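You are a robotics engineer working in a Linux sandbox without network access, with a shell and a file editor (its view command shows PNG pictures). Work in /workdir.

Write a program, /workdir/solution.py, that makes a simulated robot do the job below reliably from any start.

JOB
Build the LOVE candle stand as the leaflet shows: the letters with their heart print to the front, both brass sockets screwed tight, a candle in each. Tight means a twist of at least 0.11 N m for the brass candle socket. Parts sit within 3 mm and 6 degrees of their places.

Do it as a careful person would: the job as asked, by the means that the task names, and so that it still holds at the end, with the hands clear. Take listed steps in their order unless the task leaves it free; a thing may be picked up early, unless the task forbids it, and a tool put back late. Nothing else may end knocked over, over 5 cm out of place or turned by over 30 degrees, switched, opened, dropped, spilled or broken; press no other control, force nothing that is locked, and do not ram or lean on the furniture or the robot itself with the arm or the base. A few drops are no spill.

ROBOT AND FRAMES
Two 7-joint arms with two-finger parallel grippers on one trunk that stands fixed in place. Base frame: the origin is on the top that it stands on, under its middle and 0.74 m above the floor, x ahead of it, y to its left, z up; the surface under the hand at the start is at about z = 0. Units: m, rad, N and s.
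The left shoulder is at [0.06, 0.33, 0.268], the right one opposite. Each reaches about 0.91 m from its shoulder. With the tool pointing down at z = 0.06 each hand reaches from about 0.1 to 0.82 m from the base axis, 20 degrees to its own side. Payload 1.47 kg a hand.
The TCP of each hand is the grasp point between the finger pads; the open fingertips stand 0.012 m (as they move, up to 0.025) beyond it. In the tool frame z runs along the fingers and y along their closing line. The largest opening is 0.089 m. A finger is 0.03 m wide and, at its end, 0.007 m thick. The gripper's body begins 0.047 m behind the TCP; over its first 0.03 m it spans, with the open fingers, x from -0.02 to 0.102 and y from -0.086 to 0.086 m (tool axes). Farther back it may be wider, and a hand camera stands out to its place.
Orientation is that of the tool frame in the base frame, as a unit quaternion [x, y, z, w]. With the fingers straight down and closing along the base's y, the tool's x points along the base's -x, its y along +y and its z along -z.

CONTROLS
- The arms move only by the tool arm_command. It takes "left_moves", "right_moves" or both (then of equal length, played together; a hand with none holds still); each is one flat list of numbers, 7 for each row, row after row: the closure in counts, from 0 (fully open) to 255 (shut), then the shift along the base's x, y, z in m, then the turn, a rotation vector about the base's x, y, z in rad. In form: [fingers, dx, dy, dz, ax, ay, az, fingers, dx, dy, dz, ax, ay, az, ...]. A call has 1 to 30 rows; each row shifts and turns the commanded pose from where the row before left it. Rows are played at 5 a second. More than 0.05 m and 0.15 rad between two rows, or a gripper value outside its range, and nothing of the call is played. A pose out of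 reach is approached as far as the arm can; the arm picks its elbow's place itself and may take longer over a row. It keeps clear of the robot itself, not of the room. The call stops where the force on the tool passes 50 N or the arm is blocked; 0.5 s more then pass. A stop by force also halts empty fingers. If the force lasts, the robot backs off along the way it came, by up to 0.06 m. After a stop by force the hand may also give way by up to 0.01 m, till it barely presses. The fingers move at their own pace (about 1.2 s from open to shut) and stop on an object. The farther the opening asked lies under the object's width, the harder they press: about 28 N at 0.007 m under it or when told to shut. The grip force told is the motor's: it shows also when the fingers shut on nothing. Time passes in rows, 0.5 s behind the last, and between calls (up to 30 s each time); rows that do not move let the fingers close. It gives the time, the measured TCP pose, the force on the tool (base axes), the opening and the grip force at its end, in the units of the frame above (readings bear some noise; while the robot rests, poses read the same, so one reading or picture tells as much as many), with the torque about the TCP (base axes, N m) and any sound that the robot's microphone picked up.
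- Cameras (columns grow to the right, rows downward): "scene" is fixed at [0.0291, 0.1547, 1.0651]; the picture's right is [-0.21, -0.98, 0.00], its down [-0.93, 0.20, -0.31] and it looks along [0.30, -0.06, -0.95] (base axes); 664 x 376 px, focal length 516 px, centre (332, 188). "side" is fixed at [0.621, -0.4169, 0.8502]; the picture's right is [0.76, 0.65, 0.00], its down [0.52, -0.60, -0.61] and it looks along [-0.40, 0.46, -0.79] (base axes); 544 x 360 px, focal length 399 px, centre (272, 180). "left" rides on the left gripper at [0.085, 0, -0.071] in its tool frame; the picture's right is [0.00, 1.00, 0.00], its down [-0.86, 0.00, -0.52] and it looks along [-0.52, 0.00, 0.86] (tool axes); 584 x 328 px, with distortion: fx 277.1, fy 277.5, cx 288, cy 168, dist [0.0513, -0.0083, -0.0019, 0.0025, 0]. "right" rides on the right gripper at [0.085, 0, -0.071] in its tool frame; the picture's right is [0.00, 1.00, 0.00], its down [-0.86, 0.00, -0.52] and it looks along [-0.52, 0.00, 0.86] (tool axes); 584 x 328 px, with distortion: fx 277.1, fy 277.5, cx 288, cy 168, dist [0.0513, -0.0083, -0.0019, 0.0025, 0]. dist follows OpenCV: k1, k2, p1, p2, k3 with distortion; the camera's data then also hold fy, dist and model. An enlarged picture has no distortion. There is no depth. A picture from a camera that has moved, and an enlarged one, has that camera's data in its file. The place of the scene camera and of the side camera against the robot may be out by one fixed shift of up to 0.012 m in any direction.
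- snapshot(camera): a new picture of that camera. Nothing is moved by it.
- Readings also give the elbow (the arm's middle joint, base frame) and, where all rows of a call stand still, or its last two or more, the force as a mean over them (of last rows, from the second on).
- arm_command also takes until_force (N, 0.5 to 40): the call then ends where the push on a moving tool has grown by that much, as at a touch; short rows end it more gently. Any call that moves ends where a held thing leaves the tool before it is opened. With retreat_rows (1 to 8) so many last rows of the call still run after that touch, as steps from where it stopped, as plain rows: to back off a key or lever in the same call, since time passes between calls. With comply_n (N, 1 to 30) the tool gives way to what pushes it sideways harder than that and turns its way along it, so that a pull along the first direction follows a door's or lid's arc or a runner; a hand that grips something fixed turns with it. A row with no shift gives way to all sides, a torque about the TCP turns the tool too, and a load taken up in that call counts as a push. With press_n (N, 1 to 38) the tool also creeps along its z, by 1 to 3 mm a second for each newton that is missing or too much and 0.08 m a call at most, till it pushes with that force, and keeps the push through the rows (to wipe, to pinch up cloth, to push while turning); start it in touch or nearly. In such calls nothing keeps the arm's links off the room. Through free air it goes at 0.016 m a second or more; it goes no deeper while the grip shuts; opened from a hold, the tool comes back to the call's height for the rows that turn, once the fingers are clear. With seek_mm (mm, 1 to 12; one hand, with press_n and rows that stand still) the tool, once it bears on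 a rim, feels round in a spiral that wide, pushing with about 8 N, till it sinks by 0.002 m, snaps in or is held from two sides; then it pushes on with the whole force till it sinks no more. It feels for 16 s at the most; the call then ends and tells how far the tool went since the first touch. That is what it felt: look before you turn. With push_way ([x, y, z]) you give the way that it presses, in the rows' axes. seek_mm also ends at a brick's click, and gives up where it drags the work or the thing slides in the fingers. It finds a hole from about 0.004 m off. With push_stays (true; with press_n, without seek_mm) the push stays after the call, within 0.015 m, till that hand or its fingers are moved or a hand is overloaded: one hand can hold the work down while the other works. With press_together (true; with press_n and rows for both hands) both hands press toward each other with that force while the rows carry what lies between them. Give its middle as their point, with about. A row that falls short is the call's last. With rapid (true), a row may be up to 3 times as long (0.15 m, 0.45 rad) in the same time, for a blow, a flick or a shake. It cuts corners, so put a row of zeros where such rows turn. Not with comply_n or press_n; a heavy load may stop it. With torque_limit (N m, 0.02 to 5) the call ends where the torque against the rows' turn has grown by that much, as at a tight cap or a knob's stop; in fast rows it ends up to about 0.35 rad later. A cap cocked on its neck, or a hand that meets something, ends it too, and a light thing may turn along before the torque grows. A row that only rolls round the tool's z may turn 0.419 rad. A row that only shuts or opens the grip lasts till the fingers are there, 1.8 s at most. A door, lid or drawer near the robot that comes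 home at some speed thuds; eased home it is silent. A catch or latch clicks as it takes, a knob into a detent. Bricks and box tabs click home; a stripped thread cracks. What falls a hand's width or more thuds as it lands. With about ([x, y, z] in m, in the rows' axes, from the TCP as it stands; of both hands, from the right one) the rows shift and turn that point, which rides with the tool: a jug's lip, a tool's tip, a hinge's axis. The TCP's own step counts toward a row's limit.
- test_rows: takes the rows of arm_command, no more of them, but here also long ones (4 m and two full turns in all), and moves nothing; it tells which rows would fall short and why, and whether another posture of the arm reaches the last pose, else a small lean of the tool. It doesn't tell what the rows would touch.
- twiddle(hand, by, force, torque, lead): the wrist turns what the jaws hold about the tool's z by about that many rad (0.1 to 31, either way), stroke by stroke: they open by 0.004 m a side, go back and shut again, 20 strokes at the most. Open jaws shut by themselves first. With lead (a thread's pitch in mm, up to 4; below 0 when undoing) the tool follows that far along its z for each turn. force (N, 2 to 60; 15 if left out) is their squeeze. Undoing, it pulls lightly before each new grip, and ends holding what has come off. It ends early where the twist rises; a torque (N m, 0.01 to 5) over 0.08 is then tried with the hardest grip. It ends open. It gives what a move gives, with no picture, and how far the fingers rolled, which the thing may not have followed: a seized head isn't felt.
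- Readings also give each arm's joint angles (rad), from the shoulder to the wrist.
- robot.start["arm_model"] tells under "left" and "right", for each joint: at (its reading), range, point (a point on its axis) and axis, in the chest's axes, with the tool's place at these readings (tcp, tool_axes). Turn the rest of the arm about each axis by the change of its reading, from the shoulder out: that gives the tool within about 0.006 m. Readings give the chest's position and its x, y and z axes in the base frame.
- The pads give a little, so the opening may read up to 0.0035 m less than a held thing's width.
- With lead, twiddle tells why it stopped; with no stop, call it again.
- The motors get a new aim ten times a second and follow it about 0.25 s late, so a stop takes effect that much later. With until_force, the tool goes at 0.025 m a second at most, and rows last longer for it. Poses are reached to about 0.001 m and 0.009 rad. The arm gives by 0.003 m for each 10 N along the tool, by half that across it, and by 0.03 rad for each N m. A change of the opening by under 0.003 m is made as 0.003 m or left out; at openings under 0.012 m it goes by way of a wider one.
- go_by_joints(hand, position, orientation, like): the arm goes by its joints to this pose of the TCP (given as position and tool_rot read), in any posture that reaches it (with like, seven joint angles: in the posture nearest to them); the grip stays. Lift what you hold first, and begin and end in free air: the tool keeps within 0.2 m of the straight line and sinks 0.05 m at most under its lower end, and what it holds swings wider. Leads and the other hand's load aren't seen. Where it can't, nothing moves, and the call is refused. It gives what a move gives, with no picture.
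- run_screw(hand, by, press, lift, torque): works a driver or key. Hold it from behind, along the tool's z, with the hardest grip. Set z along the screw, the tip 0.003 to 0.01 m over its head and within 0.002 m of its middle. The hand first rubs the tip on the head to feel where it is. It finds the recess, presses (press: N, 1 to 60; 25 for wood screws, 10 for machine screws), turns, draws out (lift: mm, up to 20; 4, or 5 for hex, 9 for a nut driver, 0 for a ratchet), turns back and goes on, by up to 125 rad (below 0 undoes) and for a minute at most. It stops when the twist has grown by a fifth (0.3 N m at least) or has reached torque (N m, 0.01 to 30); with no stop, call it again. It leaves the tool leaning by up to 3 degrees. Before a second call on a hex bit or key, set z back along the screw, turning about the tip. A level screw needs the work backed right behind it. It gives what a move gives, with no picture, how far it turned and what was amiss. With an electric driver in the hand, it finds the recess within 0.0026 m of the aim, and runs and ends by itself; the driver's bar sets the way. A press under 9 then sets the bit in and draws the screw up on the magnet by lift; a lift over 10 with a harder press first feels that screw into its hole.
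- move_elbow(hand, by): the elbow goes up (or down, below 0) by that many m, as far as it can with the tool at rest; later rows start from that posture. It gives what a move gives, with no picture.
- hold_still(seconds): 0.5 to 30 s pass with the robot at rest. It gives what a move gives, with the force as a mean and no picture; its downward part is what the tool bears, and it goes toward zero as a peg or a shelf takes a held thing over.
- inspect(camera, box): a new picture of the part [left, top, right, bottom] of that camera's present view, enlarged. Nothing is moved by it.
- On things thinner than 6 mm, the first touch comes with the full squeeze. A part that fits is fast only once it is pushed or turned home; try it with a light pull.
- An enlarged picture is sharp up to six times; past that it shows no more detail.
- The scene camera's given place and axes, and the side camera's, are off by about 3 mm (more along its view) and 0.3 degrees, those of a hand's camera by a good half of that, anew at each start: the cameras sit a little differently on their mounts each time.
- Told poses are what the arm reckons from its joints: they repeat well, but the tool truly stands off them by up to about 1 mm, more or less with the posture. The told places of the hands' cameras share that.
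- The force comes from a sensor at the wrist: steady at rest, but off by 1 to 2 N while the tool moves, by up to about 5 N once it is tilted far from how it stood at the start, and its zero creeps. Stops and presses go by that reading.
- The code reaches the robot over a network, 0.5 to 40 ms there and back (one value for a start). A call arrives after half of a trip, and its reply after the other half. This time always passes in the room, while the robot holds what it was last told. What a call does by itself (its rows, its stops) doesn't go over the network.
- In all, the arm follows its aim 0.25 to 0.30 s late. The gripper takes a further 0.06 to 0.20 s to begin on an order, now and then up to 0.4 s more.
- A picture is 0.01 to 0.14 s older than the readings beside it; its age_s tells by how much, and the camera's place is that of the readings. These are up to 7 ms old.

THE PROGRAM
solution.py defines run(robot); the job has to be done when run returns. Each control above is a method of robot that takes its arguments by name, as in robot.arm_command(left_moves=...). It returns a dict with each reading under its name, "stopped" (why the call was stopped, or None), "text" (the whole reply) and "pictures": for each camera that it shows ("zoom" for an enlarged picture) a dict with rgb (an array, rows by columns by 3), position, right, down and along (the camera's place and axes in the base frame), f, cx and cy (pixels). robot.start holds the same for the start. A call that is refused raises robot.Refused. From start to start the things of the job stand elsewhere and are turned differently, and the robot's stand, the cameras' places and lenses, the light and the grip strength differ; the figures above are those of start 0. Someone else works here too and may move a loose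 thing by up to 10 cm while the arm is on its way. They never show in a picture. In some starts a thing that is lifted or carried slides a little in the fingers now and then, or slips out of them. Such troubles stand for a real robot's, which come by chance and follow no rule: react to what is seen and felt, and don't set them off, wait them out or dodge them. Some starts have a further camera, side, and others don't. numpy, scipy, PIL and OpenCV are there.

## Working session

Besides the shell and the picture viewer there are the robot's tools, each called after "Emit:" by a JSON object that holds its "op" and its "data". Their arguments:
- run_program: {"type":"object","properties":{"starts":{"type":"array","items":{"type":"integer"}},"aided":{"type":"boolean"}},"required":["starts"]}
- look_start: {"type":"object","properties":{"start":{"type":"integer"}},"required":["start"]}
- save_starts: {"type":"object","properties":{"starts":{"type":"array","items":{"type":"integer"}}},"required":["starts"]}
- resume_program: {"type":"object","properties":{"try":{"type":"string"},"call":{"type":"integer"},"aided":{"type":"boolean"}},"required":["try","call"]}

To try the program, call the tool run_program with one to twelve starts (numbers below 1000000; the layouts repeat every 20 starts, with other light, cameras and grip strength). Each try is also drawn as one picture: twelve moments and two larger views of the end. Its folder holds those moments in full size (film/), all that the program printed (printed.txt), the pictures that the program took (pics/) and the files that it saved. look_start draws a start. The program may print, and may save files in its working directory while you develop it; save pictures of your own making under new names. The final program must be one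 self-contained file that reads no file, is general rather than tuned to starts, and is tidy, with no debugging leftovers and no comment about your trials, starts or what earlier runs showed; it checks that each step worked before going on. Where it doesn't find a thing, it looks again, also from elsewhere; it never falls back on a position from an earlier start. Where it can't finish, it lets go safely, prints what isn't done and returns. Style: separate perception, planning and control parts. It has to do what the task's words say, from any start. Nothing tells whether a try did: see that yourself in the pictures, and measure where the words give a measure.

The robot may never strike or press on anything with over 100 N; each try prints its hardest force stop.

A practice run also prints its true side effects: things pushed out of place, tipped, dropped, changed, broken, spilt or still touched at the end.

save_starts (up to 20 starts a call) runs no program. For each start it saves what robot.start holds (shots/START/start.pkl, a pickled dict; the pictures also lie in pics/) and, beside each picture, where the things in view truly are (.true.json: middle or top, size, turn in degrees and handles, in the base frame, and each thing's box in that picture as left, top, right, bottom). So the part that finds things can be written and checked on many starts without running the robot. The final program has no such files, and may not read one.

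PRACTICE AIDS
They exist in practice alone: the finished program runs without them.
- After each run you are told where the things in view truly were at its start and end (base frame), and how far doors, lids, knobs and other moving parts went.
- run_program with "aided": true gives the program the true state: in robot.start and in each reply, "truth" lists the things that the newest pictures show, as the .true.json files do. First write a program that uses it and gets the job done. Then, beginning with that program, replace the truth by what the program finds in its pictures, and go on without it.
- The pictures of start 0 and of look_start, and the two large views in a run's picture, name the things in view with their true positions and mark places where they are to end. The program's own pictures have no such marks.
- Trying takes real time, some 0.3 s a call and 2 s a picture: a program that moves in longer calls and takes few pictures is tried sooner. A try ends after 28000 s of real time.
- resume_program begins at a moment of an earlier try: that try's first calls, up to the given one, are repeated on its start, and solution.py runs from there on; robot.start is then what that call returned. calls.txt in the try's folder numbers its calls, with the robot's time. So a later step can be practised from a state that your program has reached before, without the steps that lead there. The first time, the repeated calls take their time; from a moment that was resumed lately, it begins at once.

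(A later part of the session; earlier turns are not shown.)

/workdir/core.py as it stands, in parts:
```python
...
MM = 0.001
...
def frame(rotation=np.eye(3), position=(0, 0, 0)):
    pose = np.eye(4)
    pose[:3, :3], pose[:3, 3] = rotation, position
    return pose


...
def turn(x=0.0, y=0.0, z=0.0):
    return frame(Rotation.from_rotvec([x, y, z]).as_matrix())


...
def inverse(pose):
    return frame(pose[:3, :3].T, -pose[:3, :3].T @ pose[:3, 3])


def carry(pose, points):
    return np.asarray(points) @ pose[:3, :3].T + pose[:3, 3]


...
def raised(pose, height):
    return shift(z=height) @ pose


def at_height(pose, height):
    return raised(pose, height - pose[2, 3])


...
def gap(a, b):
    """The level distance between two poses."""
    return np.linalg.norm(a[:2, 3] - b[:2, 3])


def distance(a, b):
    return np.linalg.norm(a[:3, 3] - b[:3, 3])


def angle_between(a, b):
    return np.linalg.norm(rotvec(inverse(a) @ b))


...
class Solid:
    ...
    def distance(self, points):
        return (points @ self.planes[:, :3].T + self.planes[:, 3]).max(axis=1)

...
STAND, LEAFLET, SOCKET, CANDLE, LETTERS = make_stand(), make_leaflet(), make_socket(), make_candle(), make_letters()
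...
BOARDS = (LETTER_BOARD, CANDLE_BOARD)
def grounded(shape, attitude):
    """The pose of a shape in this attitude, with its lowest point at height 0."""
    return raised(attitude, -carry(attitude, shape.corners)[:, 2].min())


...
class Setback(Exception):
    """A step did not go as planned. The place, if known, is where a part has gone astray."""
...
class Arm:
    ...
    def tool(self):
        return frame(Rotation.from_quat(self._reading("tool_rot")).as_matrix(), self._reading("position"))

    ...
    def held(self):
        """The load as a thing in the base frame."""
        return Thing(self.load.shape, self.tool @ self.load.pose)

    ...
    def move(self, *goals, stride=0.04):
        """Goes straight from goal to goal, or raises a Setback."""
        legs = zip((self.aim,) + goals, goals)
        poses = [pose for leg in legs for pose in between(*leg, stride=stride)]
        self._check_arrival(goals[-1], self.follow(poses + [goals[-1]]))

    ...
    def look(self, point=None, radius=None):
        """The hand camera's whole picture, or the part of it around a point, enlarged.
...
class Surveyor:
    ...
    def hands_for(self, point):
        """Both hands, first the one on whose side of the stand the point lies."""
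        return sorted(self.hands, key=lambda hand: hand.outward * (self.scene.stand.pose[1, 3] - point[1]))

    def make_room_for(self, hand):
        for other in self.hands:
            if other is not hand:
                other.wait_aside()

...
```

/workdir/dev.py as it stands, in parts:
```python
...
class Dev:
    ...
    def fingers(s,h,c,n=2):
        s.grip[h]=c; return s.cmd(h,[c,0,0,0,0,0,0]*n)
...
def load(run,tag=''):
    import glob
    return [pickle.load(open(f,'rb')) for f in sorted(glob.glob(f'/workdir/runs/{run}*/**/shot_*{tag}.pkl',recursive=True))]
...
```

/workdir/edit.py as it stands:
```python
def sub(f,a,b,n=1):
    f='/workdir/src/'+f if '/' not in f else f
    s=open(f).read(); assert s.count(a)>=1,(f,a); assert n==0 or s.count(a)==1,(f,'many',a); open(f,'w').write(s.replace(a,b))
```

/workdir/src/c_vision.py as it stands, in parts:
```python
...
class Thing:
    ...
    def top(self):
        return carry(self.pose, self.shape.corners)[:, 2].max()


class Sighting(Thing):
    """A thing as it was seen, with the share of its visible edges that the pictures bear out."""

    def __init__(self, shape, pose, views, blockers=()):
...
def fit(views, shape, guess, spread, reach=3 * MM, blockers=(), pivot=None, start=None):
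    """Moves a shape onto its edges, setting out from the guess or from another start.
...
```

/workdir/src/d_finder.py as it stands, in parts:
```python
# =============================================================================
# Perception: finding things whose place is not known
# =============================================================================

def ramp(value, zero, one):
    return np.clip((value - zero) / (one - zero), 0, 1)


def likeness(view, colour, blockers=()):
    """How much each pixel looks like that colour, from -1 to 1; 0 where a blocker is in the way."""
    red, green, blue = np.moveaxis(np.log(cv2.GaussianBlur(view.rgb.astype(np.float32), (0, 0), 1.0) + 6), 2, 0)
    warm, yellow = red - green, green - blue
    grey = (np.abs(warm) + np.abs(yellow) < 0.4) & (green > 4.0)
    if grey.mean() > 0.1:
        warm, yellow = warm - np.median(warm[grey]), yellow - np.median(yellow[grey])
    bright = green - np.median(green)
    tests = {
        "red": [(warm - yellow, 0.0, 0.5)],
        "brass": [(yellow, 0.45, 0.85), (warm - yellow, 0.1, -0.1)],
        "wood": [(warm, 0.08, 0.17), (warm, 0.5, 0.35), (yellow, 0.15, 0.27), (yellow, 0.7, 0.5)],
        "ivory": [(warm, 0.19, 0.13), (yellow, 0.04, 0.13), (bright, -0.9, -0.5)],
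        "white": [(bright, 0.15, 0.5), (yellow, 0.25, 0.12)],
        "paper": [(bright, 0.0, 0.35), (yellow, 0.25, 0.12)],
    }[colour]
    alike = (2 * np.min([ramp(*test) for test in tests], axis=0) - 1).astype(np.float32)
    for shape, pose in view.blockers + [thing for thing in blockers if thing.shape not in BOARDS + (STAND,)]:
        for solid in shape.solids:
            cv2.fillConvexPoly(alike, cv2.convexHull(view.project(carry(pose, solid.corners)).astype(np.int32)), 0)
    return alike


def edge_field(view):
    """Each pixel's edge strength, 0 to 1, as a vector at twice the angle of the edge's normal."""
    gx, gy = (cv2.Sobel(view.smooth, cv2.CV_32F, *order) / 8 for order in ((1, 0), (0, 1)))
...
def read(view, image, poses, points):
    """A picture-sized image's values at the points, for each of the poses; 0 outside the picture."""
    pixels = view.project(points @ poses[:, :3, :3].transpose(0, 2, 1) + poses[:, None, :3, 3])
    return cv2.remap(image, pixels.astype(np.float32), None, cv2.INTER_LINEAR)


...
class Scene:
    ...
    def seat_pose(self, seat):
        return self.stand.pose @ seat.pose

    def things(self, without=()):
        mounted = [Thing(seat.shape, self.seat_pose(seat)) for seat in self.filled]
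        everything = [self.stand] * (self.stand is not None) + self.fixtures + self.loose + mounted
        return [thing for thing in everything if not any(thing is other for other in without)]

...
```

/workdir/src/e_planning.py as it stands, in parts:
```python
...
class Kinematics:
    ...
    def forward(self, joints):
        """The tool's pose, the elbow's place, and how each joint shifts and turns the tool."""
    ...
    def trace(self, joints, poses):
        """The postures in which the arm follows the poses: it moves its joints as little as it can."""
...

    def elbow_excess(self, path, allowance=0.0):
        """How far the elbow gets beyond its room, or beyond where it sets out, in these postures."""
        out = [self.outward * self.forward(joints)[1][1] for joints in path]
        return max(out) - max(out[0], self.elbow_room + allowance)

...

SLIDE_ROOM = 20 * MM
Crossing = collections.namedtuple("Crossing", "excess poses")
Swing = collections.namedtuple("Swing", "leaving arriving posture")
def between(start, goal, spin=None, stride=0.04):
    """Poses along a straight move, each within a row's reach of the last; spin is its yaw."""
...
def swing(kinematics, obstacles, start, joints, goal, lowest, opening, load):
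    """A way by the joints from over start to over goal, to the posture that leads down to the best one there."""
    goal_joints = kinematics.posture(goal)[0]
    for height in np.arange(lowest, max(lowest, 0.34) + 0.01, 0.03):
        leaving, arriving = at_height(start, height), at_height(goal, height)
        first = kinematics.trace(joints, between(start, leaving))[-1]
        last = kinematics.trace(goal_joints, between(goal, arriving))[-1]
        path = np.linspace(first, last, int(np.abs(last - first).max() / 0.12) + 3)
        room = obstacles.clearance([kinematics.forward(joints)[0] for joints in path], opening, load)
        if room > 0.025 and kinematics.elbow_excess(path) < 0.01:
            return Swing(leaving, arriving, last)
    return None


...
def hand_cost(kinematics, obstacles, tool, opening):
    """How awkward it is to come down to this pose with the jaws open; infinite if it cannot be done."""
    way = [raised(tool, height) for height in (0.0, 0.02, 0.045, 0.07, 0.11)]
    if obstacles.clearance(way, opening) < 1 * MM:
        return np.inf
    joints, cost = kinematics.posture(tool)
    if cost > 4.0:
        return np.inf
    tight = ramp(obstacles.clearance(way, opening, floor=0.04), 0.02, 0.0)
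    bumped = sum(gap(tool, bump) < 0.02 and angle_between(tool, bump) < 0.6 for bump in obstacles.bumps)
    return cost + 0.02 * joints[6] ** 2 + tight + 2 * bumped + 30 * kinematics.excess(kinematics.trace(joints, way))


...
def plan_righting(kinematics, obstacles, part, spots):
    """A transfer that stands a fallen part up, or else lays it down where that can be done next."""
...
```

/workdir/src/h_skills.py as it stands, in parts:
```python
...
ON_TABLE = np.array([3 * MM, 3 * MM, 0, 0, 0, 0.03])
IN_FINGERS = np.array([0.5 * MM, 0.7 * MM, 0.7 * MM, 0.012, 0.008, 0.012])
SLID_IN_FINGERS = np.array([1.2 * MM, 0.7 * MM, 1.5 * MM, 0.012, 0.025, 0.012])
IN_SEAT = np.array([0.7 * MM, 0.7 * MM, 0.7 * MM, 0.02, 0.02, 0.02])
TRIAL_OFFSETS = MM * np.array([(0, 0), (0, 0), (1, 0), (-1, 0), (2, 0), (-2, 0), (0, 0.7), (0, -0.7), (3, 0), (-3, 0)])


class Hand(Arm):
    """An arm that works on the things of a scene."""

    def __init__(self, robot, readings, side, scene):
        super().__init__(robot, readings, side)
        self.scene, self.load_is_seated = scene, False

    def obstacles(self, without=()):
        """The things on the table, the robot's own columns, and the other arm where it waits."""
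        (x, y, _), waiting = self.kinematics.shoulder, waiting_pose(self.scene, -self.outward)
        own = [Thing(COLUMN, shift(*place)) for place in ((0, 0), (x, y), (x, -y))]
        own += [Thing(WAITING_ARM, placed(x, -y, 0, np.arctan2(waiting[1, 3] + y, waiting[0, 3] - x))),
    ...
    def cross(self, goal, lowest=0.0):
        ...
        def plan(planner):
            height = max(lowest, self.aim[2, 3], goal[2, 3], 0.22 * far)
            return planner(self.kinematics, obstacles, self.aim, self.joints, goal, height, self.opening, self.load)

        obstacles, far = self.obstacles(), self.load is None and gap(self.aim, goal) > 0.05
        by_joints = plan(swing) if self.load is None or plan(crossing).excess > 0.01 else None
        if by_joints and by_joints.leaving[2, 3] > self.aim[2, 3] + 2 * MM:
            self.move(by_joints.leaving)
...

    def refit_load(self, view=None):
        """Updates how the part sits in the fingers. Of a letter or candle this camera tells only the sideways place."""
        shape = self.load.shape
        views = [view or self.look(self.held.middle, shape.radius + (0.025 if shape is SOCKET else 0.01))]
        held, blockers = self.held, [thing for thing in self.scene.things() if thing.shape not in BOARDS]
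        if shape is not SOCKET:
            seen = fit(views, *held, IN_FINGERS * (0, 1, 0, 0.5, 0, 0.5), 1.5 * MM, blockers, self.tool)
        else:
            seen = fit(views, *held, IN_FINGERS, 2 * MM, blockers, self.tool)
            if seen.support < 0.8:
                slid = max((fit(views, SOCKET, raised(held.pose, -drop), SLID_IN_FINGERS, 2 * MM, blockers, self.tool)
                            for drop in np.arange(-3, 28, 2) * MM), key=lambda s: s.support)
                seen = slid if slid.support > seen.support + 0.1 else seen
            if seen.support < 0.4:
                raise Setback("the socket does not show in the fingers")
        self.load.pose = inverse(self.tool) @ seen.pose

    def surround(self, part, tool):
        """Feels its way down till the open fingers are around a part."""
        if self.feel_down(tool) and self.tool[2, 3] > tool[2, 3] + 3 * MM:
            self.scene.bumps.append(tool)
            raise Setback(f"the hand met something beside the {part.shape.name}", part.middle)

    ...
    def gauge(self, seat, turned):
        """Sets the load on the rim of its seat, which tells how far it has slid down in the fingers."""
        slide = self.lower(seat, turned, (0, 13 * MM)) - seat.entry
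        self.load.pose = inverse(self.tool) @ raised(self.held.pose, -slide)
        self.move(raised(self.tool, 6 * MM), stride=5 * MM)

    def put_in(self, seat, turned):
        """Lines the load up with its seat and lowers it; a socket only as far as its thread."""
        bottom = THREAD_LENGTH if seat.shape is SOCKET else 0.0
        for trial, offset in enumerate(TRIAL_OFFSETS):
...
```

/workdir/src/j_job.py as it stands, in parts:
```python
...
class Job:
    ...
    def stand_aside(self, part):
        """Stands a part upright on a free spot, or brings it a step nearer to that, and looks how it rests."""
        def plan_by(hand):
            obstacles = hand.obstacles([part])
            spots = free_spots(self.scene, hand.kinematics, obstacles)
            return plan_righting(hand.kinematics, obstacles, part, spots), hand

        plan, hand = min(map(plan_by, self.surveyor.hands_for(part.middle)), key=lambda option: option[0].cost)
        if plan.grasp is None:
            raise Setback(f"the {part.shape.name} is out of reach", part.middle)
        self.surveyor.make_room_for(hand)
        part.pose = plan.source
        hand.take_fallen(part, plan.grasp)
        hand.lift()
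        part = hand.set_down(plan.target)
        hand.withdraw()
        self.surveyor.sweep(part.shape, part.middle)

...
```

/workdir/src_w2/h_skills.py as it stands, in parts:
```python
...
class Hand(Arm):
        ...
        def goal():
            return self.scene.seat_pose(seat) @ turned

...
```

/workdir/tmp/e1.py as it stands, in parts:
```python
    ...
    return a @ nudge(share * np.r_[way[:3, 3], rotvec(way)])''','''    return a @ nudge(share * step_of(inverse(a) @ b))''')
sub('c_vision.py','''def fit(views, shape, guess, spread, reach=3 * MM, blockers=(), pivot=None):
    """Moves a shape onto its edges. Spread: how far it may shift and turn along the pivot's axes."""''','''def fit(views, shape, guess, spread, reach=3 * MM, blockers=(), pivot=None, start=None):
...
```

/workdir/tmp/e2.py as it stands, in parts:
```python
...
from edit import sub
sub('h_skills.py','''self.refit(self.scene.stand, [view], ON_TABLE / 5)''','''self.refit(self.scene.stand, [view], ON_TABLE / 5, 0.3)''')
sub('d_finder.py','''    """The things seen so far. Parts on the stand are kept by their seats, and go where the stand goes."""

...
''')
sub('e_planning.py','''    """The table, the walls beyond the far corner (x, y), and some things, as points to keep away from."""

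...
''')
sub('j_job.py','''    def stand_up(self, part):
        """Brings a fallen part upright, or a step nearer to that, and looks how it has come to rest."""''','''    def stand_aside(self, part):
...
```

```bash
cd /workdir && cat > tmp/e3.py <<'EOF'
import sys; sys.path.insert(0,'/workdir')
from edit import sub
sub('d_finder.py','''# =============================================================================
# Perception: what is known of the table''','''# =============================================================================
# Perception: a part in the fingers, as that hand's camera shows it
# =============================================================================

IN_FINGERS = np.array([0.5 * MM, 0.7 * MM, 0.7 * MM, 0.012, 0.008, 0.012])
SLID_IN_FINGERS = np.array([1.2 * MM, 0.7 * MM, 1.5 * MM, 0.012, 0.025, 0.012])
TIPPED_IN_FINGERS = np.array([1.2 * MM, 0.7 * MM, 0.4 * MM, 0.006, 0.03, 0.006])


def fit_held(view, held, tool, blockers):
    """A socket's whole pose, also if it has slid down; of a letter or candle, only its sideways place."""
    if held.shape is not SOCKET:
        return fit([view], *held, IN_FINGERS * (0, 1, 0, 0.5, 0, 0.5), 1.5 * MM, blockers, tool)
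    seen = fit([view], *held, IN_FINGERS, 2 * MM, blockers, tool)
    if seen.support < 0.8:
        slid = max((fit([view], SOCKET, raised(held.pose, -drop), SLID_IN_FINGERS, 2 * MM, blockers, tool)
                    for drop in np.arange(-3, 28, 2) * MM), key=lambda s: s.support)
        seen = slid if slid.support > seen.support + 0.1 else seen
    return seen


def fit_tipped(view, held, tool, blockers):
    """The pose of a lopsided letter that may have tipped between the pads. The height of its foot is known."""
    pivot, foot = frame(tool[:3, :3], held.middle), held.bottom
    guesses = [raised(grounded(held.shape, pivot @ turn(y=tip) @ inverse(pivot) @ held.pose), foot)
               for tip in np.linspace(-0.35, 0.35, 17)]
    seen = max((fit([view], held.shape, guess, TIPPED_IN_FINGERS, 2 * MM, blockers, pivot) for guess in guesses),
               key=lambda s: s.support - 0.5 * angle_between(s.pose, held.pose))
    return seen if seen.support > 0.75 else held


# =============================================================================
# Perception: what is known of the table''')
sub('c_vision.py','''        return carry(self.pose, self.shape.corners)[:, 2].max()
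''','''        return carry(self.pose, self.shape.corners)[:, 2].max()

    @property
    def bottom(self):
        return carry(self.pose, self.shape.corners)[:, 2].min()
''')
s=open('/workdir/src/h_skills.py').read()
a=s.index('    def refit_load('); b=s.index('    def surround(')
s=s[:a]+'''    def refit_load(self, view=None, fitter=fit_held):
        """Updates how the part sits in the fingers."""
        shape = self.load.shape
        view = view or self.look(self.held.middle, shape.radius + (0.025 if shape is SOCKET else 0.01))
        seen = fitter(view, self.held, self.tool, [thing for thing in self.scene.things() if thing.shape not in BOARDS])
        if shape is SOCKET and seen.support < 0.4:
            raise Setback("the socket does not show in the fingers")
        self.load.pose = inverse(self.tool) @ seen.pose

'''+s[b:]
a=s.index('IN_FINGERS = '); b=s.index('IN_SEAT = ')
s=s[:a]+s[b:]
a=s.index('TRIAL_OFFSETS = '); b=s.index('\n\n\nclass Hand')
s=s[:a]+'''TRIAL_OFFSETS = [side * MM * np.array(offset) for offset, side in itertools.product(
    [(0, 0), (1.2, 0), (2.4, 0), (0.6, 0.8), (0.6, -0.8), (3.6, 0), (1.8, 0.8), (1.8, -0.8)], (1, -1))]'''+s[b:]
open('/workdir/src/h_skills.py','w').write(s)
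sub('h_skills.py','''        self.move(raised(self.tool, 6 * MM), stride=5 * MM)

''','''        self.move(raised(self.tool, 6 * MM), stride=5 * MM)
        if seat.shape.name in "LE":
            self.refit_load(self.look(self.scene.seat_pose(seat)[:3, 3], 0.055), fit_tipped)

''')
sub('h_skills.py','''            height = max(lowest, self.aim[2, 3], goal[2, 3], 0.22 * far)
            return planner(self.kinematics, obstacles, self.aim, self.joints, goal, height, self.opening, self.load)

        obstacles, far = self.obstacles(), self.load is None and gap(self.aim, goal) > 0.05
''','''            return planner(self.kinematics, obstacles, self.aim, self.joints, goal, height, self.opening, self.load)

        obstacles, far = self.obstacles(), self.load is None and gap(self.aim, goal) > 0.05
        height = max(lowest, goal[2, 3], TRAVEL_HEIGHT if far else self.aim[2, 3])
''')
sub('e_planning.py','''SLIDE_ROOM = 20 * MM
''','''SLIDE_ROOM, TRAVEL_HEIGHT = 20 * MM, 0.22
''')
sub('e_planning.py','''        leaving, arriving = at_height(start, height), at_height(goal, height)''','''        leaving, arriving = at_height(start, max(height, start[2, 3])), at_height(goal, height)''')
sub('e_planning.py','''    if cost > 4.0:
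        return np.inf
''','''    if cost > 4.0 or not kinematics.reaches(joints, between(tool, at_height(tool, TRAVEL_HEIGHT + 0.02))):
        return np.inf
''')
sub('e_planning.py','''    def elbow_excess(self''','''    def reaches(self, joints, poses):
        return distance(self.forward(self.trace(joints, poses)[-1])[0], poses[-1]) < 3 * MM

    def elbow_excess(self''')
sub('j_job.py','''            return plan_righting(hand.kinematics, obstacles, part, spots), hand

        plan, hand = min(map(plan_by, self.surveyor.hands_for(part.middle)), key=lambda option: option[0].cost)
''','''            plan = plan_righting(hand.kinematics, obstacles, part, spots)
            return plan.cost + 2 * self.attempts[part.shape, hand], plan, hand

        _, plan, hand = min(map(plan_by, self.surveyor.hands_for(part.middle)), key=lambda option: option[0])
''')
sub('j_job.py','''        self.surveyor.make_room_for(hand)
        part.pose = plan.source
        hand.take_fallen''','''        self.attempts[part.shape, hand] += 1
        self.surveyor.make_room_for(hand)
        part.pose = plan.source
        hand.take_fallen''')
EOF
python tmp/e3.py && sh build.sh && grep -n "def crossing" -A16 src/e_planning.py && cat t_near.py
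```

```text
163:def crossing(kinematics, obstacles, start, joints, goal, lowest, opening, load):
164-    """A level way from over start to over goal, as low as can be. It bends away from the robot to spare the elbow."""
165-    spin, ways = kinematics.spin_between(start, joints, goal, kinematics.posture(goal)[0]), []
166-    for leaving, arriving in ((0.0, 0.0), (0.3, 0.0), (0.0, 0.3), (0.38, 0.0), (0.38, 0.38)):
167-        out, back = (shift(x=max(0.0, x - pose[0, 3])) @ pose for x, pose in ((leaving, start), (arriving, goal)))
168-        poses = between(start, out, stride=0.03) + between(out, back, spin, 0.03) + between(back, goal, stride=0.03)
169-        poses = obstacles.passage([start] + poses, opening, load, lowest)
170-        path = kinematics.trace(joints, between(start, poses[0]) + poses + between(poses[-1], goal))
171-        ways.append(Crossing(kinematics.excess(path), poses))
172-        if not ways[-1].excess:
173-            break
174-    return min(ways, key=lambda way: round(way.excess, 2))
175-
176-
177-def swing(kinematics, obstacles, start, joints, goal, lowest, opening, load):
178-    """A way by the joints from over start to over goal, to the posture that leads down to the best one there."""
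179-    goal_joints = kinematics.posture(goal)[0]
from t_right import *
np.set_printoptions(precision=2,suppress=True,linewidth=200)
def one(s):
    job=setup(s); sc=job.scene; o=f'{s:2d} room {job.hands[0].kinematics.elbow_room:.2f} '; X=''
    for seat in SEATS:
        parts=[p for p in sc.loose if p.shape is seat.shape]
        pl,h,part,arc=min((job.plan_for(seat,p) for p in parts),key=lambda p:p[0].cost)
        o+=f' {h.side[0]}{pl.cost:.1f}'+(f'/{np.degrees(arc[1]):.0f}' if arc else '')
        if pl.grasp is None: o+=' NONE'; break
        K=h.kinematics
        for tag,T in (('from',pl.source@pl.grasp.tool),('to',pl.target@pl.grasp.tool)):
            q=K.posture(T)[0]
            path=K.trace(q,between(T,raised(T,0.16),stride=0.01)); E=[K.forward(j)[1][1] for j in path]
            if (K.by_wall and (path[:,3].max()>2.99 or max(E)>K.elbow_room)) or (pl.cost>2 and (K.by_wall or seat.shape is not SOCKET)) or (not K.by_wall and not seat.shape.walls):
                X+=f'\n    {seat.name[:9]:9} {h.side[0]} {tag} {T[:2,3]} lean {np.pi-tilt_of(T):.2f} h{np.degrees(heading_of(T)):.0f} q{q} j4max {path[:,3].max():.2f} ey {min(E):.2f}..{max(E):.2f}'
        sc.loose.remove(part); sc.filled.append(seat)
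    return o+X
if __name__=='__main__':
    with Pool(2) as p:
        for o in p.imap(one,[int(a) for a in sys.argv[1:]] or range(20)): print(o,flush=True)
```

```bash
cd /workdir && ls && wc -l src/*.py && cat build.sh shim.py shim_drop.py
```

```text
__pycache__
build.sh
core.py
data.py
dev.py
edit.py
f1.py
geo.py
lg.py
m1.py
m2.py
m3.py
m4.py
m5.py
mont.py
pics
runs
s1.py
sabot.py
shim.py
shim_drop.py
shots
show.py
slides.py
solution.py
src
src_w2
src_w3
src_w4
src_w5
start0
t_2.py
t_cam.py
t_cam2.py
t_ik.py
t_lean.py
t_near.py
t_plan.py
t_replay.py
t_right.py
t_self.py
t_why.py
tmp
tracer.py
v1.py
  122 src/a_geometry.py
  282 src/b_shapes.py
  186 src/c_vision.py
  261 src/d_finder.py
  332 src/e_planning.py
  149 src/g_control.py
  273 src/h_skills.py
  161 src/i_survey.py
  135 src/j_job.py
 1901 total
cd /workdir; cat src/*.py > core.py
import sys; sys.path.insert(0,'/workdir')
import contextlib, tracer
def run(robot):
    with open('log.txt','w') as f, contextlib.redirect_stdout(f): tracer.run(robot)
    L=open('log.txt').read().split('\n')
    print('\n'.join([l[:160] for l in L if l.startswith(('!!','Not','Done'))][:12]+[l[:160] for l in L[-4:]]))
import sys; sys.path.insert(0,'/workdir')
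import contextlib, tracer, sabot
def run(robot):
    sabot.install(robot,0.4)
    with open('log.txt','w') as f, contextlib.redirect_stdout(f): tracer.run(robot)
    L=open('log.txt').read().split('\n')
    print('\n'.join([l[:130] for l in L if l.startswith(('!! DROP','!! SETB','== stand_aside','Not','Done','Traceback')) and 'slipped out' not in l][:24]+[l[:160] for l in L[-2:]]))
```

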